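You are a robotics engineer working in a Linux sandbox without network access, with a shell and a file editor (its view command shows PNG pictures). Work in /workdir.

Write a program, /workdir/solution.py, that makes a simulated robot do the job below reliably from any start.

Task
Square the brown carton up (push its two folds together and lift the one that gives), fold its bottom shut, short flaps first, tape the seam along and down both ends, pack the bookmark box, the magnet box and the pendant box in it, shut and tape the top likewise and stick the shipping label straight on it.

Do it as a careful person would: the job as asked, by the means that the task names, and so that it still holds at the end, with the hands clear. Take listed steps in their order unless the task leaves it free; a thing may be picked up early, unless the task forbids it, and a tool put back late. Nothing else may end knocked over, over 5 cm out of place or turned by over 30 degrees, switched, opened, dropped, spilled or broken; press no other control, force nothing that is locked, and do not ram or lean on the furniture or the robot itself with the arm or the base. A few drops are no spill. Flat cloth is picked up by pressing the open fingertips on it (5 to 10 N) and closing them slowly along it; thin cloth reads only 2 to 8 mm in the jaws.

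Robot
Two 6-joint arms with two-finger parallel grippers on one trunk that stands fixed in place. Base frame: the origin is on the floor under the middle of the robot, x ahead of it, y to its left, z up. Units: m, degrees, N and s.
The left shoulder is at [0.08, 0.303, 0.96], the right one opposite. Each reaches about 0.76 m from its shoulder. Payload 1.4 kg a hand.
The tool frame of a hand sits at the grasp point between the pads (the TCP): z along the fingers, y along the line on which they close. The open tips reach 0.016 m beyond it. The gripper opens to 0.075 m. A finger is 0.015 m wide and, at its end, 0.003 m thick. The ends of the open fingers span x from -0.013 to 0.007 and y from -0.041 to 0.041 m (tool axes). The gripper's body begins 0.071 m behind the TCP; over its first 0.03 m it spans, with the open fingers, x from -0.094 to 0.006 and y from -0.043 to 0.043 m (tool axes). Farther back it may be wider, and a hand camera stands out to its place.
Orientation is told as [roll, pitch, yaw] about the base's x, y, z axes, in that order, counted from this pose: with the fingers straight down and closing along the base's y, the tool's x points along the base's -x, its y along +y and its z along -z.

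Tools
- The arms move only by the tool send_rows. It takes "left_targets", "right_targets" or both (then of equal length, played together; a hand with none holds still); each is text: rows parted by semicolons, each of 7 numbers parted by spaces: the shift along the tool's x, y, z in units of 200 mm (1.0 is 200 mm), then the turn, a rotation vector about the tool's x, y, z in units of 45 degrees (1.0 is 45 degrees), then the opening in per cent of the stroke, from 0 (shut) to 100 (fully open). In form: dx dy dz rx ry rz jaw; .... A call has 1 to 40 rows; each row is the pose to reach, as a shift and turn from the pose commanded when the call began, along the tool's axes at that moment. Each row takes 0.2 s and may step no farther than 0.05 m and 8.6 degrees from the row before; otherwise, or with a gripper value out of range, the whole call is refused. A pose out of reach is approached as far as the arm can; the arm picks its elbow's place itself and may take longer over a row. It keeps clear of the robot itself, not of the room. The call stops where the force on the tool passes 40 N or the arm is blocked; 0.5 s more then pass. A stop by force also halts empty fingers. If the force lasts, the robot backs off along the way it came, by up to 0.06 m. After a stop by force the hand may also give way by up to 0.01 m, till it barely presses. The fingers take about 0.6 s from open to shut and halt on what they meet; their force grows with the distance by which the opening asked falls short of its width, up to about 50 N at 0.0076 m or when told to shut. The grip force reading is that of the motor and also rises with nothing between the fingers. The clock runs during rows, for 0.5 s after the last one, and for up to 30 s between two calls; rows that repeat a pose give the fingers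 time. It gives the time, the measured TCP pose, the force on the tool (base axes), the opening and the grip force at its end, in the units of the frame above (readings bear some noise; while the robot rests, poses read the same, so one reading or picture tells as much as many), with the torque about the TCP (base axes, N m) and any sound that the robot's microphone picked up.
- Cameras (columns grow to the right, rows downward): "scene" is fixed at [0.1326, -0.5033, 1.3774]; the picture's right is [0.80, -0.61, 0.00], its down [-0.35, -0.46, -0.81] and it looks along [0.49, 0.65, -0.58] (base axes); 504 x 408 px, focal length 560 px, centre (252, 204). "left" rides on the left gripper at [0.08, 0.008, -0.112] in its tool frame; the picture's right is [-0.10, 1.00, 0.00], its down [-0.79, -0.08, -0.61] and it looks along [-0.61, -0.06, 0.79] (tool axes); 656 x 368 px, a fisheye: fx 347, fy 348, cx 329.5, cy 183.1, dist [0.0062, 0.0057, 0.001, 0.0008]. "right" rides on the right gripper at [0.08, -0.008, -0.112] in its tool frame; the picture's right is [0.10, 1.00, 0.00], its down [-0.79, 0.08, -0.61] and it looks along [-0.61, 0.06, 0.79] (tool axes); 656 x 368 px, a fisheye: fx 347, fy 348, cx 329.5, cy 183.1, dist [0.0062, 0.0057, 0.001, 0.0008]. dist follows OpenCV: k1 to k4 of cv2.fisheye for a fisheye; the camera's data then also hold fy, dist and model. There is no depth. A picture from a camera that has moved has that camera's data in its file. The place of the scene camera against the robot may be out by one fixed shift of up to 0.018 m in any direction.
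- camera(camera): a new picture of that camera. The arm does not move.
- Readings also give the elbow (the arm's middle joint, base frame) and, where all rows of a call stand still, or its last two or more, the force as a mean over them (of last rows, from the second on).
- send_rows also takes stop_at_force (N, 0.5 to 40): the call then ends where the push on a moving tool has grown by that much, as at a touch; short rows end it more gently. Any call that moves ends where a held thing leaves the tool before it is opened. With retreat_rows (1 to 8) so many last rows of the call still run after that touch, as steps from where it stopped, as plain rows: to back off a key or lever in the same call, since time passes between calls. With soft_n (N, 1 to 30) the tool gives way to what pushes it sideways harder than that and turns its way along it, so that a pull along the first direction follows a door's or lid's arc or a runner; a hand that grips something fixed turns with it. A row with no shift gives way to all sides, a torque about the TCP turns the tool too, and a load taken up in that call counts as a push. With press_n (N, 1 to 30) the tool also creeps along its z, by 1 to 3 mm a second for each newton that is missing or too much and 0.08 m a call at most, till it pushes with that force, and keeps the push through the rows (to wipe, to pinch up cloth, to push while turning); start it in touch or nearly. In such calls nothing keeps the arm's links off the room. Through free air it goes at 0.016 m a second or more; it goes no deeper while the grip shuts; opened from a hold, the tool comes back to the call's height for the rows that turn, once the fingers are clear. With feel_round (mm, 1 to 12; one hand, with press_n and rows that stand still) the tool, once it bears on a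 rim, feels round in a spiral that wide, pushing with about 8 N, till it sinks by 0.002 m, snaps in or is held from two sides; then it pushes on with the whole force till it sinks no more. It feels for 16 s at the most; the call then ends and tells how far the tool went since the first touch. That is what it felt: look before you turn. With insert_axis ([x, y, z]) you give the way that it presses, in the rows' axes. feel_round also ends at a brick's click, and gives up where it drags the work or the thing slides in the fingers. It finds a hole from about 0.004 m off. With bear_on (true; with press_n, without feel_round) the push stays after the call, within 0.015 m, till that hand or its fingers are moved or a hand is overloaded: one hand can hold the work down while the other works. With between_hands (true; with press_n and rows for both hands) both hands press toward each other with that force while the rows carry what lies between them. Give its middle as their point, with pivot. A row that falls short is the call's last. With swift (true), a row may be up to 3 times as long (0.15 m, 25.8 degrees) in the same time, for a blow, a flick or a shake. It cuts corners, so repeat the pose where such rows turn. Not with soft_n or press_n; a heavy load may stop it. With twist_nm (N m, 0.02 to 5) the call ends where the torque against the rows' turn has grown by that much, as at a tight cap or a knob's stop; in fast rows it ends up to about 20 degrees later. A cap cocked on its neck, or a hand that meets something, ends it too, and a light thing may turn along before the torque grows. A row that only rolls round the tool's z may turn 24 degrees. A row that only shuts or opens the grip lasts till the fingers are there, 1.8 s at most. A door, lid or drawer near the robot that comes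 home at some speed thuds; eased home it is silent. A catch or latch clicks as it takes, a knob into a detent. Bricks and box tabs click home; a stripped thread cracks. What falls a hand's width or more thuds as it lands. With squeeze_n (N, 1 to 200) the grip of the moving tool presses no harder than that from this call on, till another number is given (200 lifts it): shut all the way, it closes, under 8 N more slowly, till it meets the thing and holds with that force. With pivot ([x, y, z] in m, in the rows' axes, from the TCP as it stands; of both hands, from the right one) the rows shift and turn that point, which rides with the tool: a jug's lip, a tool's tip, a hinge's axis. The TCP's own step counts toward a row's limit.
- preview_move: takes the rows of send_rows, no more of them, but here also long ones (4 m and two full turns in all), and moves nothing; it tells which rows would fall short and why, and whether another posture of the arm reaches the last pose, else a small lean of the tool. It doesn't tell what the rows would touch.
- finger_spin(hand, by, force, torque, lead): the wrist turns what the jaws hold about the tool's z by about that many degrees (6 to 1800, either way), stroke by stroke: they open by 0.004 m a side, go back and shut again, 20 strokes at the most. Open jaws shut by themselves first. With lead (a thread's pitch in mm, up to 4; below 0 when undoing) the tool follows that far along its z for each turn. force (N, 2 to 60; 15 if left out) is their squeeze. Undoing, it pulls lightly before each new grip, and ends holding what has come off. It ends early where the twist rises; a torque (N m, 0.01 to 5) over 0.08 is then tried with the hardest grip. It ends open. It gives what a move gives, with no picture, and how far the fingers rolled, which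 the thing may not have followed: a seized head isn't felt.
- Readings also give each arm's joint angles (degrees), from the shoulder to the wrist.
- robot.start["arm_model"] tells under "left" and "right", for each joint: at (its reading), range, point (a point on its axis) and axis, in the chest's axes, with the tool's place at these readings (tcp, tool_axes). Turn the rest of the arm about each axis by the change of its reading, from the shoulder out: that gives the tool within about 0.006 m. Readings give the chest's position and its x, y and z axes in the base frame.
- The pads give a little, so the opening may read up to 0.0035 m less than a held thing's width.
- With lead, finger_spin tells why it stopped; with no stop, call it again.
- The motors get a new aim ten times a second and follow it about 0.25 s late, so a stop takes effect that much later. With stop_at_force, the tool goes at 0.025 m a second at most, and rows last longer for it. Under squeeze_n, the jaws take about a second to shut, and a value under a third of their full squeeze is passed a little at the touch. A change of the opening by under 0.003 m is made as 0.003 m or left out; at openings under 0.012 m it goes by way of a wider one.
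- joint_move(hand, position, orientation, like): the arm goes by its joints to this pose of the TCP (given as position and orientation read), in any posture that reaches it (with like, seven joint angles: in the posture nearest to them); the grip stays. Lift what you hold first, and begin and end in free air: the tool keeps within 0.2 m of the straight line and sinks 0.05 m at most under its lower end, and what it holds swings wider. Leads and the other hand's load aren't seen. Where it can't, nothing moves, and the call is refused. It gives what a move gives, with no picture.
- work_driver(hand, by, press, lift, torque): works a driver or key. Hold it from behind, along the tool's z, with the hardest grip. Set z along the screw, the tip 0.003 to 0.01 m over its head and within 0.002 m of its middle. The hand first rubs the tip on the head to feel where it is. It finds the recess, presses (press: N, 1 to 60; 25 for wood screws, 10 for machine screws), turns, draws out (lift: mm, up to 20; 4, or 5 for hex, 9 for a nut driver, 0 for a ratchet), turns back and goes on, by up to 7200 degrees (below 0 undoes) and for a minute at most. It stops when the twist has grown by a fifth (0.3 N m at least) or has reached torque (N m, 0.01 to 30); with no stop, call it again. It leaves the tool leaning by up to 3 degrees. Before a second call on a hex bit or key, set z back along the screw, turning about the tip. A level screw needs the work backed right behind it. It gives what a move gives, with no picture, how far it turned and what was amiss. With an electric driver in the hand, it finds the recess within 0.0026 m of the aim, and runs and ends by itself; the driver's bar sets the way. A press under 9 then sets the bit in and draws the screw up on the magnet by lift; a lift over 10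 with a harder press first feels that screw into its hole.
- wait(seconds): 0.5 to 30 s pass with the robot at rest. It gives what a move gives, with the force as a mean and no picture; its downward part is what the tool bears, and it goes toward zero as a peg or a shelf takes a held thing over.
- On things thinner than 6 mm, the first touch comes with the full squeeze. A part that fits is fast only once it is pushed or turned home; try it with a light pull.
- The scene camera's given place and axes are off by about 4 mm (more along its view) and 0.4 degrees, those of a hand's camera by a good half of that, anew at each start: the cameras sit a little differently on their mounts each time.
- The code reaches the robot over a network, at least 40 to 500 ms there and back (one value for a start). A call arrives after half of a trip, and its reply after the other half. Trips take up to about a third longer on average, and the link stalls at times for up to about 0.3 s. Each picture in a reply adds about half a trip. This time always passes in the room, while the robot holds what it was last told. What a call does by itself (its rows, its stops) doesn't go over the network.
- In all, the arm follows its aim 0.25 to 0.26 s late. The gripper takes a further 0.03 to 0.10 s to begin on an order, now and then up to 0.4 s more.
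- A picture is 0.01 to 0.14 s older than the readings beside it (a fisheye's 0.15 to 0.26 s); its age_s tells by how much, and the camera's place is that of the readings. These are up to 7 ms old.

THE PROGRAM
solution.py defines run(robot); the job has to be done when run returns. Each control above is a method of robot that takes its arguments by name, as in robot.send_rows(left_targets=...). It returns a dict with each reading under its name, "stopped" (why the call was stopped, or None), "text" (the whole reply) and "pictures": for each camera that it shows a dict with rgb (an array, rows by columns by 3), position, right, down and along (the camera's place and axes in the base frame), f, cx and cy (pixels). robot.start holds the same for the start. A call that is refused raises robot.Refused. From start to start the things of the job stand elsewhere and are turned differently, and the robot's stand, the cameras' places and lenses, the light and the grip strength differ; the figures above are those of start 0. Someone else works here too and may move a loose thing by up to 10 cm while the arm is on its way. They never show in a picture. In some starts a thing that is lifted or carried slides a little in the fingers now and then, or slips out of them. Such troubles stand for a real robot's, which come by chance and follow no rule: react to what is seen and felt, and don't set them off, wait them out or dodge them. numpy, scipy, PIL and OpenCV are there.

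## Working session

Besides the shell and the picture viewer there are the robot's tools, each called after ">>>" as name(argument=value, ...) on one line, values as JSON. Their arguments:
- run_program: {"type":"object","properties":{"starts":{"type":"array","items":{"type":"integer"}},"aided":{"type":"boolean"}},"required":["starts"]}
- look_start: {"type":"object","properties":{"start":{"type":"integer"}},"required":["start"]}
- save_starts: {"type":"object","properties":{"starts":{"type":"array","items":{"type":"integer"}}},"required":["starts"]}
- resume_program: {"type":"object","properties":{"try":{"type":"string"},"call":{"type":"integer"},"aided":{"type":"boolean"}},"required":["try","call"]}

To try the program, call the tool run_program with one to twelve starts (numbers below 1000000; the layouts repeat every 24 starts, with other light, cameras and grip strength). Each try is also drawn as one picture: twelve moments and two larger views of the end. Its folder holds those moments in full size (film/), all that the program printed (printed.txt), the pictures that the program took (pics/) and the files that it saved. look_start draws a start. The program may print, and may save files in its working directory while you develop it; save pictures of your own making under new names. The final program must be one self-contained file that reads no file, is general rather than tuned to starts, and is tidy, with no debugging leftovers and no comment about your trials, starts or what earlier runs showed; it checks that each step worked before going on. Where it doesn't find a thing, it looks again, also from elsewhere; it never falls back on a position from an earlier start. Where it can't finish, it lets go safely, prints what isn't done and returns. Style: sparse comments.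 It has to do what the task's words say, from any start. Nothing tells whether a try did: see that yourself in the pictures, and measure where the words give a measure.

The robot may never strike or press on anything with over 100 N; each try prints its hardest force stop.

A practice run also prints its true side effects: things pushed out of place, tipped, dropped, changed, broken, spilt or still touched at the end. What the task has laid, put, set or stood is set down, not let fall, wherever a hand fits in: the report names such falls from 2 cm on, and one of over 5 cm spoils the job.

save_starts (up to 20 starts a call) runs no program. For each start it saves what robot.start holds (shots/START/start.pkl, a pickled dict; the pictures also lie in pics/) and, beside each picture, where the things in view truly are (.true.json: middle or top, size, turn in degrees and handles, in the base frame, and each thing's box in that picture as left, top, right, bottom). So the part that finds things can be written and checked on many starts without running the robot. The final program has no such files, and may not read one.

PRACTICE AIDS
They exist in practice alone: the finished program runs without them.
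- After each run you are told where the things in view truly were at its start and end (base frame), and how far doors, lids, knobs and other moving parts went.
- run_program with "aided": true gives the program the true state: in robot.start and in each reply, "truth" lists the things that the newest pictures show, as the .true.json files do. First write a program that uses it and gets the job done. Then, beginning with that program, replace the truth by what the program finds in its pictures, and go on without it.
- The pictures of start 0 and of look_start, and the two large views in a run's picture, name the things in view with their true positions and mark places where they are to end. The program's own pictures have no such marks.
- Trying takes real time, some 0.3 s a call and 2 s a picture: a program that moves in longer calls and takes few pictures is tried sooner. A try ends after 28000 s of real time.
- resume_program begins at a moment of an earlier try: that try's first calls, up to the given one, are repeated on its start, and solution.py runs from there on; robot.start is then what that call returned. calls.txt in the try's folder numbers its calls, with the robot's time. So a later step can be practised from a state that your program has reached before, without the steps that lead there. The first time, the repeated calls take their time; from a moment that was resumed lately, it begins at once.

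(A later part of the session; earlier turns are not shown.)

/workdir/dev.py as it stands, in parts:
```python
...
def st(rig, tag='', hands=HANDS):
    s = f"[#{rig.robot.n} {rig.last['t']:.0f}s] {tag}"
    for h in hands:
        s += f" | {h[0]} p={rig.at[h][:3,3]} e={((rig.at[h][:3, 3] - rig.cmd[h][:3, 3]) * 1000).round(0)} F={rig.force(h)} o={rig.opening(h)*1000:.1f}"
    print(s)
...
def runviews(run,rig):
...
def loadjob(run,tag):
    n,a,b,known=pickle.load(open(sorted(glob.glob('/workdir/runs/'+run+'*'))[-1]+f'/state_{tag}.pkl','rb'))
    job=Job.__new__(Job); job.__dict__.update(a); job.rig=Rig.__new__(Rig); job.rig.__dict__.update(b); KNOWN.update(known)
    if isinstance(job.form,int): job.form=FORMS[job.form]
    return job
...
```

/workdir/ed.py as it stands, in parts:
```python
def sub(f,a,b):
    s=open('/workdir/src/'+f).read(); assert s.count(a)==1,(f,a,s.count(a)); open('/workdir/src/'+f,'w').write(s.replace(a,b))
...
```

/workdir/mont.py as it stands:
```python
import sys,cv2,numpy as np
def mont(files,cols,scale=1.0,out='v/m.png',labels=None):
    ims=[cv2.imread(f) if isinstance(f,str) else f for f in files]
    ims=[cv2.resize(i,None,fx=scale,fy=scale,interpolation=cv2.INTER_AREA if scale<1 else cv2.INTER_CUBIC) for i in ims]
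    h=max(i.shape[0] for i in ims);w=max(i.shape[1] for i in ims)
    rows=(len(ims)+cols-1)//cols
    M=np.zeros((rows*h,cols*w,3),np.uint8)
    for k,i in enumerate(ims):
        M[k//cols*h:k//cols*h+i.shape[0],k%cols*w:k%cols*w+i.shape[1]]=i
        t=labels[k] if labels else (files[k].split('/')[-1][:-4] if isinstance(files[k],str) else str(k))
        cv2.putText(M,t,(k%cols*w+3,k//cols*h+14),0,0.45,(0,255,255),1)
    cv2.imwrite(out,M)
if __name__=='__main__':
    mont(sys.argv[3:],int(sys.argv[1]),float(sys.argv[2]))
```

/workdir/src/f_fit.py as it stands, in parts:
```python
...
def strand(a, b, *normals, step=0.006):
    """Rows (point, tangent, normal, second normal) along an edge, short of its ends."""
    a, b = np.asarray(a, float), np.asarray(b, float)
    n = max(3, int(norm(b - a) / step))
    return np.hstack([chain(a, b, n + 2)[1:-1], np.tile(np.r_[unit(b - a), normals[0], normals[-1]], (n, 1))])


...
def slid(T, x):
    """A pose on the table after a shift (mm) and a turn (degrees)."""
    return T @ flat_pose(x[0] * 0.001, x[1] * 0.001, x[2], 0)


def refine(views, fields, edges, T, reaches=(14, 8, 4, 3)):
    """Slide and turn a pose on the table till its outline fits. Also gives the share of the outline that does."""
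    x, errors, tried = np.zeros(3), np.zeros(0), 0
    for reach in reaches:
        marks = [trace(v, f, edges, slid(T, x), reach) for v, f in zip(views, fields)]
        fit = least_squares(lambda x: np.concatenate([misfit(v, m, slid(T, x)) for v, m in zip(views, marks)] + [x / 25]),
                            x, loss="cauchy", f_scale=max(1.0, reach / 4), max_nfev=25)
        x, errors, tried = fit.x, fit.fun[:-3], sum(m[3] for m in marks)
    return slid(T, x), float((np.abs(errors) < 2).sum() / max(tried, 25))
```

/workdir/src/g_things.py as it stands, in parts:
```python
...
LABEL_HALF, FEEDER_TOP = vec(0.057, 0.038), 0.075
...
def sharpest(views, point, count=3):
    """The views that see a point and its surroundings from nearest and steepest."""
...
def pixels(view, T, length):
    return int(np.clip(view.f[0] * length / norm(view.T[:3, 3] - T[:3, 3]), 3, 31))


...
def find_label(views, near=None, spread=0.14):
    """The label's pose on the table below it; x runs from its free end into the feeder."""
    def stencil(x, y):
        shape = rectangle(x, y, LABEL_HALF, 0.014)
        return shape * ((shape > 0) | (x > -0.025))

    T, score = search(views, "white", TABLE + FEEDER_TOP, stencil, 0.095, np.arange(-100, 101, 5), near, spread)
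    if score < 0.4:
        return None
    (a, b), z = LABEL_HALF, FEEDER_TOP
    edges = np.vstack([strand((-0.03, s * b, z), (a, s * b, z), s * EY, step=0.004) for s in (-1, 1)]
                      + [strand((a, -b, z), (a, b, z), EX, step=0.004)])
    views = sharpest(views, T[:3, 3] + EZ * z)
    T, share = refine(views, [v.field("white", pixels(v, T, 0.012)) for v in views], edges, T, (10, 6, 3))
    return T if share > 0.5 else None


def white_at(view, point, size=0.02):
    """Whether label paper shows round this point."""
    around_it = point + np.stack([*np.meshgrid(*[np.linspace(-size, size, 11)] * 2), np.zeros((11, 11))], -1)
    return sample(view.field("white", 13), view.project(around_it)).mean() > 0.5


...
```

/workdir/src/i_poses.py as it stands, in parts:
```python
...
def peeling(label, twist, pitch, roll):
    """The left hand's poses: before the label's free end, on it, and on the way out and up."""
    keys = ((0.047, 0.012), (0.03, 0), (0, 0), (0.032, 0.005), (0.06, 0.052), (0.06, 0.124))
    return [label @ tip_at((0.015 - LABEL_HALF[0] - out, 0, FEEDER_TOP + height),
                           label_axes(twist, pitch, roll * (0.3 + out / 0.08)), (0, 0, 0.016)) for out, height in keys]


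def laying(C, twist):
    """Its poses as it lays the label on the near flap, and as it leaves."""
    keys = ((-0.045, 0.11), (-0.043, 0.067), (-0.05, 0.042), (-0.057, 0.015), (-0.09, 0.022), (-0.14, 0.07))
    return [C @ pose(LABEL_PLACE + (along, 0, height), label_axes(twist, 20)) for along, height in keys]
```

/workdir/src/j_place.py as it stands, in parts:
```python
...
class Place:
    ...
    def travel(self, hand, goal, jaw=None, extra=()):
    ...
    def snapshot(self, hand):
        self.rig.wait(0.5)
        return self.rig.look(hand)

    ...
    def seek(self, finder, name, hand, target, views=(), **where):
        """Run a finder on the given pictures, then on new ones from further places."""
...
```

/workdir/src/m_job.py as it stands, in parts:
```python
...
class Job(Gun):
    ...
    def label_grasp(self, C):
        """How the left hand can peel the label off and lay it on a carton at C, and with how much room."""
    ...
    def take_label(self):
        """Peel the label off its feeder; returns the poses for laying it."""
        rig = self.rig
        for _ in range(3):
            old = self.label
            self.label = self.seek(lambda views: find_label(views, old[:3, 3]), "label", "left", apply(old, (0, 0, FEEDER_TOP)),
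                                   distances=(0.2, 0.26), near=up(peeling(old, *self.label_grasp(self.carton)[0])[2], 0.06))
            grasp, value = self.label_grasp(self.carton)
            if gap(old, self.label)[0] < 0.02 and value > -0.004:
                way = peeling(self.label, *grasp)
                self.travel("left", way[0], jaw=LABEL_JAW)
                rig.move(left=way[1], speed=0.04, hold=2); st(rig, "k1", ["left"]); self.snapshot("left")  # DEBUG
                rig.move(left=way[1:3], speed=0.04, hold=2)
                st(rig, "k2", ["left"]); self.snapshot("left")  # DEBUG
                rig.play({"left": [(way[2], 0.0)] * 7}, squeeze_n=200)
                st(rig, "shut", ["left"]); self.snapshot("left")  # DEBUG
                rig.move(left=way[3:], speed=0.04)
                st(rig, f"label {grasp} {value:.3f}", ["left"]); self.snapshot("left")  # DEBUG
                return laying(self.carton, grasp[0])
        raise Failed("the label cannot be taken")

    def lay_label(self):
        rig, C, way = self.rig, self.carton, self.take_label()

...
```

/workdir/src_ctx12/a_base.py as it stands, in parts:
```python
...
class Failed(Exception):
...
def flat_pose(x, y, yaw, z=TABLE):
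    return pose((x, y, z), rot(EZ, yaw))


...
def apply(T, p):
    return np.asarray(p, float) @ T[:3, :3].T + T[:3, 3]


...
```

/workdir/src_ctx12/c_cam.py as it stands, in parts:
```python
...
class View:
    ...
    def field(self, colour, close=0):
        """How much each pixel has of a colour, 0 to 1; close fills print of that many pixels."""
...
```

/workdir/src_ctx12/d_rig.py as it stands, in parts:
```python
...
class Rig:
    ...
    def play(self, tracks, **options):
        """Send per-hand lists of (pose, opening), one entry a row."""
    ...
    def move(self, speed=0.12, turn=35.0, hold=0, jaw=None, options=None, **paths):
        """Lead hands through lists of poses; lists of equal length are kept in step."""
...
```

View /workdir/v/m.png

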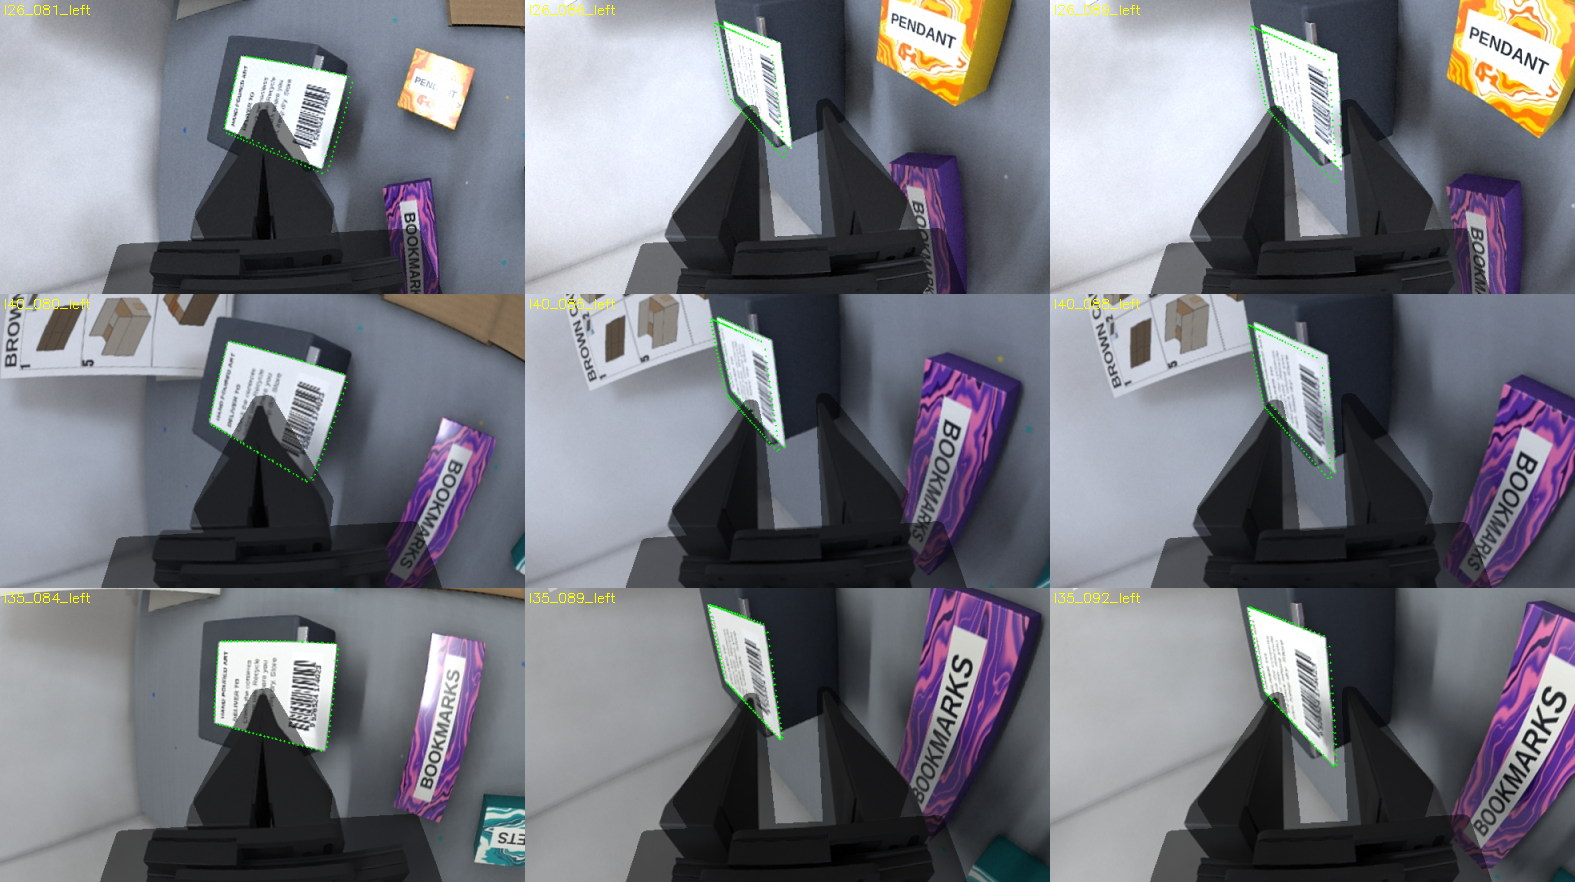

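```bash
cd /workdir && cp -r src src_ctx13 && cat > e1.py <<'E'
from ed import *
sub('f_fit.py','''    """A pose on the table after a shift (mm) and a turn (degrees)."""
    return T @ flat_pose(x[0] * 0.001, x[1] * 0.001, x[2], 0)''','''    """A pose on the table after a shift (mm), a turn (degrees) and perhaps a rise (mm)."""
    return T @ flat_pose(x[0] * 0.001, x[1] * 0.001, x[2], sum(x[3:4]) * 0.001)''')
sub('f_fit.py','def refine(views, fields, edges, T, reaches=(14, 8, 4, 3)):','def refine(views, fields, edges, T, reaches=(14, 8, 4, 3), rise=False):')
sub('f_fit.py','x, errors, tried = np.zeros(3), np.zeros(0), 0','x, errors, tried = np.zeros(3 + rise), np.zeros(0), 0')
sub('f_fit.py','fit.fun[:-3], sum','fit.fun[:-len(x)], sum')
s=open('src/g_things.py').read()
a=s.index('    if score < 0.4:\n        return None\n    (a, b), z = LABEL_HALF'); b=s.index('def white_at')
s=s[:a]+'''    return fit_label(sharpest(views, T[:3, 3] + EZ * FEEDER_TOP), T, (12, 8, 5, 3)) if score > 0.4 else None


def fit_label(views, T, reaches=(30, 20, 10, 6, 3)):
    (a, b), z = LABEL_HALF, FEEDER_TOP
    edges = np.vstack([strand((-a, s * b, z), (a, s * b, z), s * EY, step=0.004) for s in (-1, 1)]
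                      + [strand((s * a, -b, z), (s * a, b, z), s * EX, step=0.004) for s in (-1, 1)])
    T, share = refine(views, [v.field("white", pixels(v, T, 0.012)) for v in views], edges, T, reaches, rise=True)
    return T if share > 0.5 else None


'''+s[b:]
open('src/g_things.py','w').write(s)
s=open('src/m_job.py').read()
a=s.index('        rig = self.rig\n        for _ in range(3):\n            old = self.label'); b=s.index('        raise Failed("the label cannot be taken")')
s=s[:a]+'''        rig = self.rig
        for _ in range(5):
            old = self.label
            self.label = self.seek(lambda views: find_label(views, old[:3, 3]), "label", "left", apply(old, (0, 0, FEEDER_TOP)),
                                   distances=(0.2, 0.26), near=up(peeling(old, *self.label_grasp(self.carton)[0])[2], 0.06))
            grasp, value = self.label_grasp(self.carton)
            if gap(old, self.label)[0] > 0.025 or value < -0.004:
                continue
            self.travel("left", peeling(self.label, *grasp)[0], jaw=LABEL_JAW)
            close = fit_label([self.snapshot("left")], self.label)
            print("   label", grasp, value, None if close is None else (inv(self.label) @ close)[:3, 3])  # DEBUG
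            if close is None or gap(close, self.label)[0] > 0.02:
                continue
            way = peeling(close, *grasp)
            rig.move(left=way[1:3], speed=0.04, hold=2)
            rig.play({"left": [(way[2], 0.0)] * 7}, squeeze_n=200)
            st(rig, "shut", ["left"]); self.snapshot("left")  # DEBUG
            rig.move(left=way[3:], speed=0.04)
            if fit_label([self.snapshot("left")], close, (12, 8, 5, 3)) is None:
                return laying(self.carton, grasp[0])
'''+s[b:]
open('src/m_job.py','w').write(s)
E
python3 e1.py; cat > t62.py <<'E'
from dev import *
for s in (26,40,27,35):
    job=loadjob(f'069_start{s}','L'); vs=[(n,v) for n,v in runviews(f'069_start{s}',job.rig) if v.name=='left'][-5:]
    T=find_label([vs[0][1]],job.label[:3,3]); c=fit_label([vs[1][1]],T)
    print(s,(inv(job.label)@T)[:3,3],(inv(job.label)@c)[:3,3],fit_label([vs[-1][1]],c,(12,8,5,3)) is None)
E
python3 t62.py; X="goal|calib" W=170 T=60 ./sl.sh 068 32 11
```

```text
26 [ 0.009 -0.001 -0.009] [ 0.006  0.001 -0.009] False
40 [ 0.003  0.    -0.002] [ 0.004  0.001 -0.007] True
27 [ 0.001 -0.    -0.001] [-0.     0.002 -0.002] True
35 [ 0.002 -0.    -0.001] [ 0.004  0.001 -0.   ] True
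 tape left 9/14 [0.377 0.564 0.549 0.378]
 tape right 14/15 [0.347 0.705 0.739 0.356]
 tape left 15/15 [0.365 0.498 0.49 0.355]
 tape right 2/15 [0.308 0.341 0.31 0.312]
 tape right 0/15 [0.309 0.311 0.31 0.312]
 tape right 0/15 [0.315 0.319 0.317 0.316]
 travel off left None [0.007 1.454] [ 0.005 0.005 -0.002]
 fit left [ 3.9 3.3 0.2 0. -6.7] 0.89
 steadying (0.043183087041493165, 80) [ -0.027 -0.046 4.28 61.053 -86.929]
 roll [133. 2. 56.] [0.441 0.834 0.1 ] 
 roll [122. 4. 58.] [ 5.786 -0.988 3.4 ] 
 roll [ 92. -9. 112.] [ 1.319 -1.61 3.1 ] rip
 roll [ 22. -5. 110.] [ 1.333 -1.809 9.1 ] rip, rip
 travel off left None [0.006 1.451] [ 0.003 -0.002 0.004]
 roll [-92. 0. 112.] [-0.143 0.591 4.9 ] rip, rip, riprip, rip
 !#580 {'left hand out of reach, approached as far as the arm can': 'row 25 (row 25: the arm would meet the other arm; short by 0.039 m and 5.0 degrees)'}
 travel off left out of reach [ 0.194 27.607] [-0.004 -0.072 0.18 ]
 !#582 {'left hand out of reach, approached as far as the arm can': 'row 4 (row 4: the arm would meet the other arm; short by 0.024 m and 3.0 degrees)'}
 travel off left out of reach [ 0.218 28.346] [-0.004 -0.013 0.218]
 roll [-123. -1. 93.] [-2.473 0.925 0.9 ] rip
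 roll [-119. 0. 87.] [-10.146 1.678 -1.4 ] rip
 roll [-118. 1. 54.] [-0.113 -2.615 1.9 ] rip
 roll [-134. -1. 56.] [-4.047 1.915 -1.4 ] 
 roll [-52. 3. 215.] [-1.319 1.61 1.1 ] snap
 taped True kb=90 kt=90 fb=90 ft=90 lb=90 lt=90 lW=88 rb=90 rt=90
 fit left [ 4.2 3.2 -0.9 0. -5.2] 0.87
 fit right [-6.9 0.5 -1. -0. -3.3] 0.83
 fit left [ 3.7 1.8 -1.6 0. -4.9] 0.80
 fit right [-9.6 -1.4 -0.4 0. -4.7] 0.80
 tape left 13/13 [0.385 0.585 0.552 0.383]
 tape left 15/15 [0.382 0.583 0.572 0.367]
 tape right 4/15 [0.344 0.417 0.401 0.333]
 tape right 0/0 
 tape right 0/15 [0.333 0.336 0.336 0.336]
 travel off right None [0.005 0.429] [-0.001 -0.001 0.005]
 fit left [ 4.7 -0.2 0.5 0. -6.1] 0.95
 steadying (0.046400000000000004, 80) [ -0.032 -0.045 6.275 64.211 -90.556]
 roll [132. 1. 56.] [0.288 0.904 1.8 ] 
 roll [123. 2. 56.] [ 6.416 -1.114 2.5 ] 
 roll [ 91. -9. 112.] [ 0.816 -1.189 2.7 ] 
 roll [110. 4. 211.] [-0.7 -0.009 0.2 ] 
 taped False kb=90 kt=90 fb=90 ft=90 lb=90 lt=90 lW=88 rb=90 rt=90
 fit left [ 2.4 -1.7 0.4 0. 0.3] 0.89
 fit right [-8.4 -0.8 -0.5 0. -1.2] 0.74
 tape left 2/7 [0.384 0.51 0.509 0.376]
 tape right 6/6 [0.332 0.833 0.834 0.379]
 fit left [ 5.4 1.3 0.2 0. -5.6] 0.86
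 fit right [-11. 0.6 -0.6 -0. -4.6] 0.80
 tape left 10/14 [0.378 0.577 0.558 0.377]
 tape right 4/4 [0.283 0.642 0.673 0.345]
 tape right 15/15 [0.369 0.768 0.772 0.383]
 tape left 15/15 [0.37 0.534 0.535 0.375]
 tape right 4/15 [0.337 0.415 0.407 0.334]
 tape right 0/15 [0.345 0.344 0.348 0.349]
 tape right 0/15 [0.304 0.304 0.303 0.306]
 File "/workdir/src/m_job.py", line 444, in <lambda>
 File "/workdir/src/m_job.py", line 311, in seal
dev.Failed: the tape does not stay on the seam
[#667 1461s] END | l p=[ 0.325 -0.034 0.954] e=[ 1. 4. -0.] F=[-0.2 -1.1 1.3] o=0.0 | r p=[ 0.504 -0.341 0.892] e=[-1. -1. -1.] F=[ 2.5 -0.9 0.8] o=0.0
 carton true-in-frame [21. -4. 52.] yaw -2.8 z-axis [-1. 0.06 0. ] kb=90 kt=90 fb=90 ft=90 lb=90 lt=90 lW=88 rb=90 rt=90 | gun 16 26 3.0
```

```bash
cd /workdir && cat src/l_gun.py; sed -n 155,235p src/g_things.py
```

```text
# ---------------------------------------------------------------- the tape gun

GUN_JAW = 0.05
END, TAIL = HALF_L + 0.008, 0.052


class Gun(Boxes):
    def gun_spot(self, keep_out):
        """A place and a turn in which the gun can be set down with one grasp and taken with the other."""
        blocks, home = self.blocks("gun"), self.gun_home
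        spots = [flat_pose(home[0, 3] + x, home[1, 3] + y, yaw) for x in np.arange(-0.2, 0.081, 0.02)
                 for y in np.arange(-0.12, 0.061, 0.02) for yaw in range(40, 111, 7)]

        def score(G):
            balls = placed(G, GUN_BALLS)
            holds = [up(G @ grasp, z) for grasp in (TURNING, WORKING) for z in (0, 0.08)]
            return min(room("right", *holds) * 0.002, beside(balls, blocks + keep_out), self.on_table(balls[6:]) - 0.029, 0.022
                       ) - 0.03 * abs(G[1, 3] - home[1, 3]) - 0.01 * abs(G[0, 3] - home[0, 3])

        G, value = first_good(spots, score, 1)
        if value < 0:
            raise Failed("there is no room to turn the tape gun")
        return G

    def locate_gun(self, H):
        old = self.gun
        self.gun = self.inspect(lambda views: find_gun(views, old[:3, 3]), "tape gun", "right", H,
                                apply(old, (-0.04, -0.01, 0.045)), STROKE)

    def can_grasp(self, G, grasp):
        return self.slack("right", [G @ grasp, up(G @ grasp, 0.06)], self.blocks("gun"), GUN_JAW) > 0.004

    def take_gun(self, grasp):
        """Tells whether the gun is in the hand, which then stands a little above its place."""
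        rig = self.rig
        self.locate_gun(self.gun @ grasp)
        G = self.gun
        if not self.can_grasp(G, grasp):
            return False
        self.travel("right", up(G @ grasp, 0.06), jaw=GUN_JAW)
        if not rig.move(right=up(G @ grasp, 0.002), speed=0.05, hold=1, options=GENTLY):
            if 0.017 < rig.grip("right", 200) < 0.026:
                self.gun, self.carried = None, ("right", "gun", G, grasp)
                self.load["right"] = placed(inv(grasp), GUN_BALLS)
                rig.move(right=[bearing_gun(up(G, z), grasp) for z in (0.003, 0.04)], speed=0.05, hold=1)
                return True
        rig.release("right", GUN_JAW)
        rig.move(right=up(G @ grasp, 0.08))
        return False

    def put_gun(self, G):
        rig, grasp = self.rig, self.carried[-1]
        self.travel("right", bearing_gun(up(G, 0.04), grasp))
        rig.move(right=[bearing_gun(up(G, 0.002), grasp), up(G @ grasp, 0.002)], speed=0.04, hold=1)
        rig.release("right", GUN_JAW)
        self.gun, self.load["right"], self.carried = G, None, None
        rig.move(right=up(rig.cmd["right"], 0.08))

    def turn_gun(self, G):
        """Bring the gun to this pose on the table, in stages if no one grasp does it, and see that it lies there."""
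        def stage(now):
            turn = wrap(heading(now[:3, 0]) - heading(G[:3, 0]))
            holds = [grasp for grasp in GUN_GRASPS if self.can_grasp(now, grasp)]
            goals = [G @ flat_pose(0, 0, turn * s, 0) for s in (0, 0.25, 0.5, 0.75)]
            return next(((goal, grasp) for goal in goals for grasp in holds if self.can_grasp(goal, grasp)), None)

        for _ in range(8):
            off, plan = gap(self.gun, G), stage(self.gun)
            if off[0] < 0.02 and off[1] < 7:
                return
            if plan is None:
                self.drag_gun(lambda S: self.on_table(S[:3, 3]) > 0.08 and stage(S), lambda S: gap(S, G)[0] < off[0] - 0.08)
            elif self.take_gun(plan[1]):
                self.put_gun(plan[0])
                self.locate_gun(self.gun @ plan[1])
        raise Failed("the tape gun cannot be moved")

    def drag_gun(self, *tests):
        plan = next(filter(None, (self.drag_plan(self.gun, HUB, GUN_BALLS, self.blocks("gun"), test) for test in tests)), None)
        if plan is None:
            raise Failed("the tape gun lies out of reach")
        before = self.gun
        self.locate_gun(before @ plan[1])
        if gap(before, self.gun)[0] < 0.02:
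            self.drag(self.gun, plan[2], {plan[0]: plan[1]}, 11)
            self.gun = plan[2]
            self.locate_gun(self.gun @ plan[1])

    def hold_gun(self):
        for _ in range(4):
            if not self.can_grasp(self.gun, WORKING):
                self.turn_gun(self.gun_turned)
            if self.take_gun(WORKING):
                return
        raise Failed("the tape gun cannot be taken")

    def steadying_for(self, C, deck):
        """The gun's lean for the left end wall, and two poses for the left hand clear of it: one waiting, one holding."""
        sweeps, blocks = {}, self.blocks("carton")
        for lean in (56, 62, 68, 74, 80, 86):
            guns = [rolling(C, a, deck + z, lean) for a, z in ((-0.1, 0.012), (-0.13, 0), (-0.125, -TAIL), (-0.14, -TAIL))]
            body = np.vstack([placed(G, GUN_BALLS) for G in guns])
            if min(self.slack("right", [G @ WORKING for G in guns], blocks, 0.022), beside(body, blocks)) > 0.006:
                sweeps[lean] = np.vstack([body] + [arm_balls("right", self.rig.corrected("right", G @ WORKING, -1), 0.022) for G in guns])
        if not sweeps:
            raise Failed("the tape gun does not reach the carton's left end")
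        top, dice = [Block(up(C, deck / 2), (0.114, 0.079, deck / 2))], np.random.default_rng(0)
        low, high = vec(-0.06, -0.055, -70, 35, -120), vec(0.05, -0.03, 20, 80, 60)

        def score(style):
            poses = [steadying(C, deck + z, style) for z in (0, 0.025)]
            worst = min(room("left", *poses) * 0.001 - 0.01, beside(arm_balls("left", poses[0], 0), top) - 0.004)
            if worst < 0:
                return worst - 0.1, 0
            balls = arm_balls("left", self.rig.corrected("left", up(poses[0], 0.01), -1), 0)
            return max((min(apart(balls, sweep), 0.05) - 0.0003 * abs(lean - 68), lean) for lean, sweep in sweeps.items())

        style = max(dice.uniform(low, high, (200, 5)), key=score)
        best = score(style)
        for size in np.geomspace(0.1, 0.02, 150):
            trial = np.clip(style + (high - low) * dice.normal(0, size, 5), low, high)
            style, best = max((style, best), (trial, score(trial)), key=lambda pair: pair[1])
        print("   steadying", best, style)  # DEBUG
        if best[0] < 0.003:
            raise Failed("the left hand cannot steady the carton")
        waits = [arm_frames("left", vec(a, b, 85, 55, 90, 0))[-1] for a in (10, 0, -8, -15) for b in (-10, -25)]
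        aside = first_good(waits, lambda T: self.slack("left", [T], blocks, partner=sweeps[best[1]]), 0.04)[0]
        return best[1], aside, style

    def roller(self):
        return apply(inv(self.carton) @ self.rig.at["right"] @ inv(WORKING), ROLLER)

    def roll(self, *keys):
        """Lead the gun through keys of taping(); tells whether that ran out tape in one piece."""
        rig, rig.heard = self.rig, ""
        stop = rig.move(right=[taping(self.carton, *key) for key in keys], speed=0.04, turn=20, hold=1)
        print("     roll", (self.roller() * 1000).round(), (rig.force("right") + EZ * 4.7) @ self.carton[:3, :3], rig.heard)  # DEBUG
        return not stop and "rip" in rig.heard and "snap" not in rig.heard

    def meet_wall(self, along, height, lean, force):
        """Press the roller on an end wall and return where it meets it."""
        for _ in range(3):
            self.roll((along, height, lean, force, 0 if along > 0 else 180))
            before, along = along, self.roller()[0]
            if abs(along - before) < 0.004:
                break
        return along

    def first_half(self, deck, C):
        """Up the right end wall and along the seam, while the left hand keeps the flaps down."""
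        rig, axle = self.rig, deck + 0.012
        self.travel("right", taping(C, END + 0.04, deck - TAIL + 0.01, 0))
        self.travel("left", astride(C, deck + 0.08), jaw=STROKE)
        rig.move(left=astride(C, deck + 0.02), speed=0.05)
        rig.move(left=[astride(C, deck + 0.005), astride(C, deck, 13)], speed=0.04, hold=1, jaw=0.044)
        self.roll((END + 0.012, deck - TAIL, 0))
        self.carton = C @ pose((self.meet_wall(END, deck - TAIL, 0, 6) - END, 0, 0))
        good = self.roll((END, deck - 0.005, 0, 6, 0), (END - 0.002, axle + 0.002, 0, 4.5, 15), (0.1, axle + 0.002, 0, 5, 70))
        if good and self.roller()[0] > 0.104:
            self.roll((0.106, axle + 0.016, 0), (0.098, axle + 0.012, 0), (0.098, axle, 0, 5))
        good = (good and self.roller()[0] < 0.105 and self.roll((0.09, axle, 0, 9), (0.01, axle, 0, 10))
                and abs(self.roller()[2] - axle + 0.004) < 0.016)
        if not good:
            along, _, height = self.roller()
            self.roll((along + 0.012, height + 0.005, 0), (along + 0.02, deck + 0.1, 0))
        rig.move(left=[astride(C, deck + 0.005), astride(C, deck + 0.05, along=-0.11)], speed=0.08)
        return good

    def second_half(self, deck, C, lean, aside, style):
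        """On along the seam and down the left end wall, where the left hand steadies the carton."""
        rig, axle = self.rig, deck + 0.012
        self.bulk = ((0, 0, deck / 2), (HALF_L, HALF_W, deck / 2))
        self.travel("left", aside, jaw=0.0)
        good = self.roll((-0.04, axle, lean * 0.15, 9), (-0.075, axle, lean * 0.5, 8), (-0.09, axle, lean, 7))
        if good:
            level = min(deck, self.roller()[2] - 0.008)
            self.travel("left", steadying(C, deck + 0.025, style))
            rig.move(left=[steadying(C, deck + 0.002, style), steadying(C, deck, style, 12)], speed=0.04, hold=1)
            for wide in (0.008, 0.018):
                self.roll((-0.11, axle, lean, 6), (-END - wide, level + 0.007, lean, 4), (-END - wide / 2, level - 0.013, lean, 2, 180))
                wall = self.meet_wall(-END, level - 0.017, lean, 5)
                if self.roller()[2] < level - 0.003:
                    break
            good = self.roller()[2] < level - 0.003 and self.roll((wall, level - TAIL, lean, 5.5, 180))
            self.roll((wall - 0.016, self.roller()[2], lean))
            rig.move(left=[steadying(C, deck + 0.002, style), steadying(C, deck + 0.018, style)], speed=0.06)
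            self.travel("left", aside)
        self.roll((-0.138, max(self.roller()[2], deck - 0.01), lean), (-0.128, deck + 0.03, lean * 0.8),
                  (-0.1, deck + 0.075, lean * 0.5), (-0.05, deck + 0.105, lean * 0.2))
        return good

    def tape(self, form):
        """One strip from wall to wall, torn off as the gun leaves; the carton takes the form only if that is whole."""
        self.hold_gun()
        C, deck = self.carton, form.height
        self.measure("left")
        if gap(C, self.carton)[0] < 0.02 and gap(C, self.carton)[1] < 7:
            self.carton = C
            plan = self.steadying_for(C, deck)
            good = self.first_half(deck, C) and self.second_half(deck, C, *plan)
            self.rig.look("scene"); print("   taped", good, angles())  # DEBUG
            self.set_carton(self.carton, form if good else AJAR[form])
        self.put_gun(self.gun_turned)


class Form:
    """A state of the opened carton: its outline, its tube's axis and where its walls lie on that."""

    def __init__(self, half_width, height, axis, walls, gable=0.0, limp=False):
        self.height, self.across, self.limp = height, 3 - axis, limp
        self.half = vec(HALF_L, half_width, (height + gable) / 2)
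        edges = cuboid((-HALF_L, -half_width, 0), (HALF_L, half_width, height))
        on_walls = (edges[:, axis] > walls[0]) & (edges[:, axis] < walls[1])
        self.edges = edges[(edges[:, 3 + axis] == 0) & (edges[:, 2] < height - gable + 0.001) | on_walls]
        ridges = [(x, y, height + gable) for x in (-0.11, 0, 0.11) for y in (-0.016, 0.016)]
        self.hull = np.vstack([edges[::4, :3], ridges])

    def placed(self, T, x):
        """The frame after a shift (mm), a turn and a shear (degrees), and a lift (mm)."""
        shear = np.eye(4)
        shear[0, self.across], shear[self.across, self.across] = sin(x[3] * self.limp), cos(x[3] * self.limp)
        return slid(T, x) @ pose((0, 0, x[4] * 0.001)) @ shear


TUBE = Form(FLAP_END, 2 * HALF_W, 1, (-0.05, 0.05), limp=True)
TALL = Form(HALF_W, 2 * FLAP_END, 2, (0.076, 0.177), limp=True)
UPTURNED, LYING = Form(HALF_W, 0.179, 2, (0.076, 0.177)), Form(0.0895, 2 * HALF_W, 1, (-0.013, 0.09))
OPEN, SHUT = Form(HALF_W, 0.179, 2, (0, 0.103)), Form(HALF_W, 0.106, 2, (0, 0.106))
AJAR = {UPTURNED: Form(HALF_W, 0.179, 2, (0.076, 0.17), 0.046), SHUT: Form(HALF_W, 0.106, 2, (0, 0.097), 0.046)}


TAILS = {UPTURNED: ((0, 0.169), (0, 0.141), EY), LYING: ((0.08, HALF_W), (0.052, HALF_W), EZ),
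         OPEN: ((0, 0.01), (0, 0.038), EY), SHUT: ((0, 0.096), (0, 0.068), EY)}


def tail_line(form, hand):
    """Where the tape's tail lies on the hand's end wall: its two ends and the way across it."""
    a, b, across = TAILS[form]
    return (MIRROR[hand] * HALF_L, *a), (MIRROR[hand] * HALF_L, *b), across


def seam_line(deck):
    return (-0.1, 0, deck), (0.1, 0, deck), EY


def find_carton(view, form, near):
    """The opened carton's pose, its shear in degrees and the share of its outline that fits."""
    field = view.field("brown", 5)
    cover = coverage(view, field, 4)
    moves = np.vstack([np.diag([8, 8, 3, 3, 0])[:4], (-4, 0, 0, 3, 0)])

    def overlap(x):
        return cover(apply(form.placed(near, x), form.hull)) - 0.5 * abs(x[3]) if abs(x[3]) <= 88 else -1e9

    def settle_on_edges(first):
        x = first
        for reach in (14, 8, 4, 3):
            marks, scale = trace(view, field, form.edges, form.placed(near, x), reach), max(1.0, reach / 4)
            x = least_squares(lambda x: np.r_[scale * np.arctan(misfit(view, marks, form.placed(near, x)) / scale),
                                              (x - first) / (10, 10, 4, 3, 1.2)], x, max_nfev=25).x
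        return (np.abs(misfit(view, marks, form.placed(near, x))) < 2.5).sum() / max(marks[3], 50), x

    starts = [np.zeros(5)] + [vec(a, 0, 0, shear, 0) for a in (-80, 0) for shear in (35, 70) if form is TUBE]
    share, x = settle_on_edges(highest(climb(overlap, x, moves) for x in starts)[1])
    print(f"      fit {view.name} {x.round(1)} {share:.2f}")  # DEBUG
    return slid(near, x), x[3], share


def tape_share(view, C, a, b, across):
    """The share of a line on the carton that shows tape, which is more strongly coloured than the card beside it."""
    uv = view.project(apply(C, chain(a, b, 15)[:, None] + np.outer((-0.042, -0.008, 0.008, 0.042), across)))
    strength, seen = sample(view.saturation, uv), sample(view.hidden, uv, 1.0).max(1) < 0.01
    card = max(0.25, np.median(strength[seen][:, ::3].max(1))) if seen.any() else 1.0
    shows = strength[:, 1:3].max(1) > 1.25 * card
    print(f"      tape {view.name} {(shows & seen).sum()}/{seen.sum()}", strength[seen].mean(0) if seen.any() else "")  # DEBUG
    return (shows & seen).sum() / max(seen.sum(), 5)
```

```bash
cd /workdir && ls runs/068_start32/pics | grep png | sort -n | tail -22 | tr '\n' ' '; python3 mont.py 3 0.8 $(ls runs/068_start32/pics/*.png | sort -t/ -k4 -n | tail -9)
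```

```text
595_right.png 598_right.png 601_right.png 608_left.png 637_scene.png 644_left.png 647_right.png 656_left.png 659_right.png 662_right.png 665_right.png 668_right.png 676_left.png 686_scene.png 693_left.png 696_right.png 699_left.png 702_right.png 705_right.png 708_right.png 711_right.png 712_scene.png 
```

View /workdir/v/m.png

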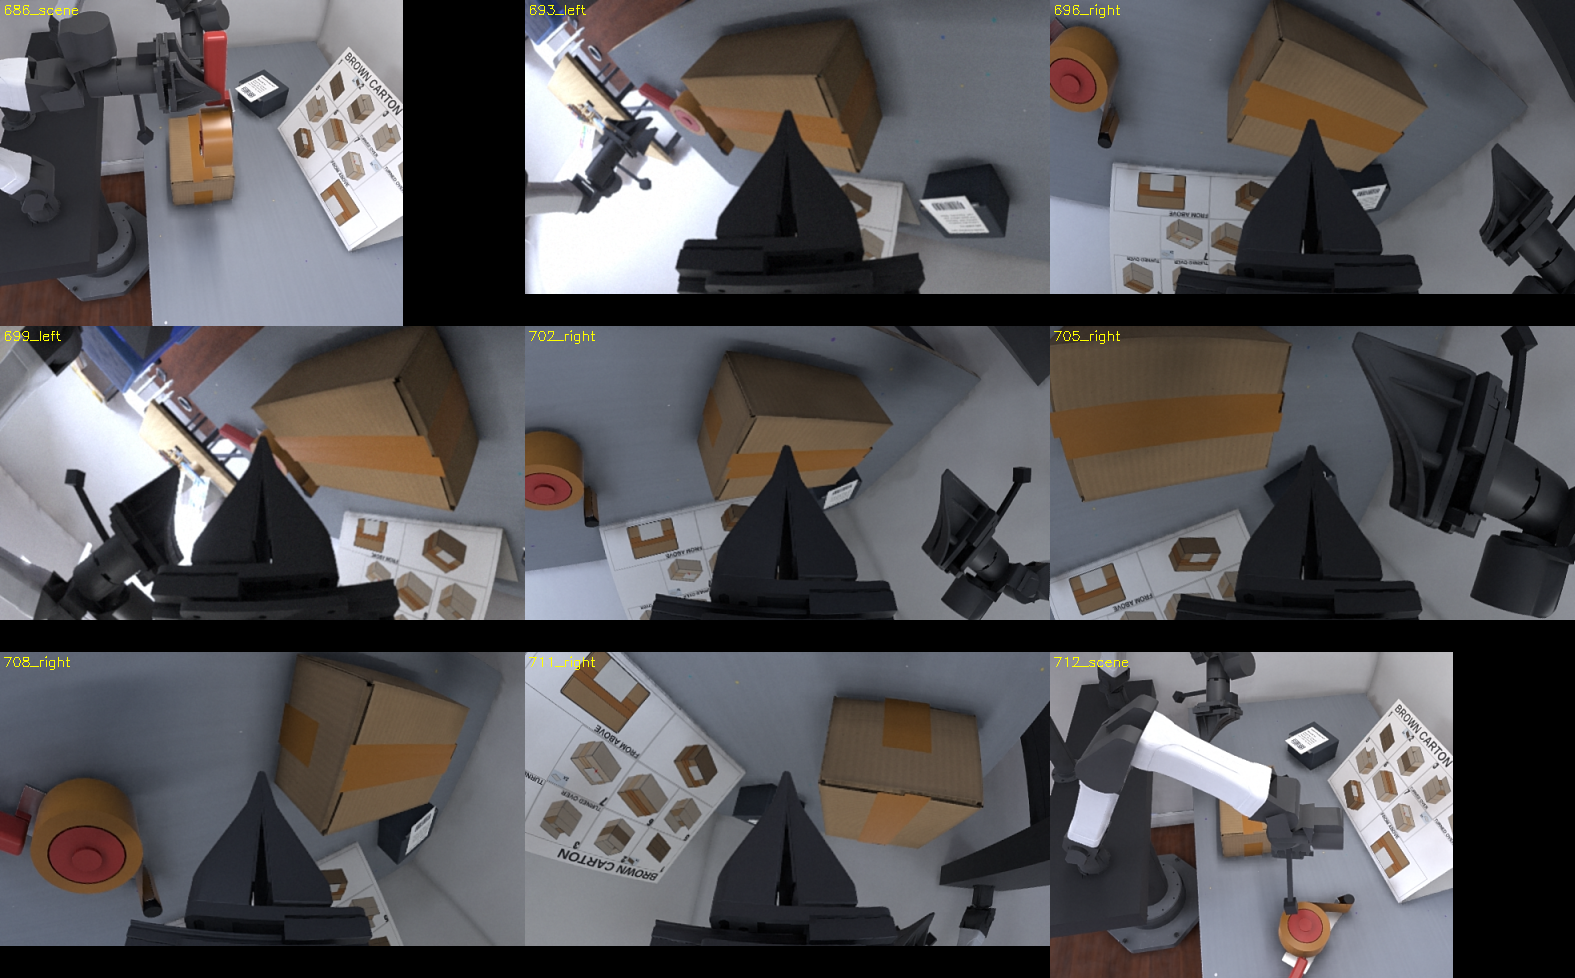

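```bash
cd /workdir && for s in 32 34 40 41 47 26 27; do echo "== $s"; grep -E "^-- (5|11)|roll \[ *1[0-9][0-9]\.|roll \[ *[89][0-9]\.|taped|SLIP" runs/068_start$s/log.txt | awk '{$1=$1};1' | cut -c1-60 | tr '\n' ';' | sed 's/roll //g; s/-- /\n-- /g; s/taped [A-Za-z]*[^;]*;/&\n/g' | sed 's/ kb=[^;]*//; s/ [fkl][bt]=[^;]*//'; echo; done
```

```text
== 32

-- 5 taping its bottom 14:10:15;[132. 1. 127.] [1.46 1.546 0.1 ];[114. 2. 131.] [4.719 0.421 1.3 ] rip;[113. 3. 131.] [5.149 1.206 0.2 ];[ 88. -9. 184.] [ 1.665 -0.964 2.9 ] rip;taped True;

-- 11 taping its top 14:25:36;[131. 1. 55.] [-0.405 0.189 2.2 ];[119. 3. 58.] [ 5.709 -0.242 -1. ];[ 91. -13. 109.] [ 1.733 -1.152 2.3 ] rip;taped True;
[133. 0. 54.] [ 0.169 -1.092 2.8 ];[124. 2. 56.] [ 7.355 -0.64 2.5 ];[ 90. -9. 112.] [0.262 0.618 3.6 ] rip;taped True;
[133. 2. 56.] [0.441 0.834 0.1 ];[122. 4. 58.] [ 5.786 -0.988 3.4 ];[ 92. -9. 112.] [ 1.319 -1.61 3.1 ] rip;taped True;
[132. 1. 56.] [0.288 0.904 1.8 ];[123. 2. 56.] [ 6.416 -1.114 2.5 ];[ 91. -9. 112.] [ 0.816 -1.189 2.7 ];[110. 4. 211.] [-0.7 -0.009 0.2 ];taped False;

== 34

-- 5 taping its bottom 14:10:21;[131. 1. 130.] [0.152 0.614 2.3 ];[121. 1. 131.] [ 6.14 -1.517 -0.2 ] rip;[ 91. -5. 190.] [ 0.885 -1.033 4.2 ] rip, rip;taped True;
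SLIPPED gun [ 0.55 -0.453 0.964];SLIPPED magnet [0.45 0.072 0.812];
-- 11 taping its top 14:28:07;[134. 22. 78.] [ 1.034 -0.756 6.2 ];[122. 23. 80.] [3.875 0.667 1.4 ] rip;[121. -17. 102.] [ 3.744 -0.94 1.4 ];[143. 4. 210.] [ 0.421 -0.482 -0.8 ] snap;taped False;
[132. -0. 54.] [0.191 0.504 3. ];[125. 1. 55.] [ 5.614 -0.699 1.6 ] rip;[ 90. -5. 116.] [ 1.232 -1.778 4.7 ] rip, rip;taped True;

== 40

-- 5 taping its bottom 14:09:34;[132. 1. 131.] [-0.217 0.391 1.4 ];[114. 3. 132.] [ 4.622 -0.396 1.9 ] rip;[113. 3. 131.] [ 7.29 -1.88 1.5 ];[ 89. -4. 190.] [ 1.261 -1.346 4.5 ] rip, rip;taped True;

-- 11 taping its top 14:25:02;[131. 2. 57.] [ 0.318 -0.591 2.3 ];[122. 2. 58.] [ 4.504 -0.066 1.9 ] rip;[ 88. -6. 115.] [ 1.559 -1.955 2.7 ] rip, rip;taped True;

== 41

-- 5 taping its bottom 14:09:53;[132. 1. 130.] [ 0.299 -0.301 2.1 ];[120. 2. 131.] [ 5.598 -1.31 1. ] rip;[ 89. -3. 193.] [ 0.098 -0.9 3.8 ] rip, rip;taped True;

-- 11 taping its top 14:25:27;[134. 2. 57.] [ 0.61 -0.488 2.2 ];[123. 3. 59.] [ 6.938 -1.865 0.6 ] rip;[ 90. -6. 117.] [ 0.908 -0.382 0.7 ] rip, rip;taped True;

== 47

-- 5 taping its bottom 14:10:08;[131. 2. 128.] [ 1.342 -1.153 4. ];[121. 2. 130.] [ 6.178 -2.081 1. ] rip;[ 89. -7. 188.] [ 0.421 -0.585 3.7 ] rip, rip;taped True;

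-- 11 taping its top 14:27:02;[132. 1. 57.] [ 0.326 -1.394 2.6 ];[122. 2. 57.] [ 6.631 -1.576 1.3 ] rip;[ 89. -6. 117.] [ 1.422 -1.174 3.4 ] rip, rip;taped True;

== 26

-- 5 taping its bottom 14:09:12;[132. 1. 130.] [ 0.894 -0.226 2.6 ];[119. 3. 131.] [5.859 1.93 1.3 ] rip;[ 89. -4. 190.] [ 1.573 -0.946 4.3 ] rip, rip;taped True;

-- 11 taping its top 14:25:15;[132. 1. 57.] [ 0.402 -0.094 2.2 ];[119. 2. 58.] [5.368 2.084 0.5 ] rip;[ 89. -7. 114.] [-0.184 -1.003 3.7 ] rip, rip;taped True;

== 27

-- 5 taping its bottom 14:10:22;[131. 1. 130.] [ 1.517 -0.33 2.4 ];[120. 1. 130.] [ 6.894 -1.883 0.3 ] rip;[ 90. -8. 185.] [ 0.978 -1.657 3.1 ] rip, rip;taped True;

-- 11 taping its top 14:26:20;[133. 2. 57.] [-0.145 0.995 0.4 ];[119. 3. 58.] [ 6.58 0.596 -1.1 ] rip;[ 91. -10. 113.] [ 0.866 -1.463 1.7 ] rip, rip;taped True;
```

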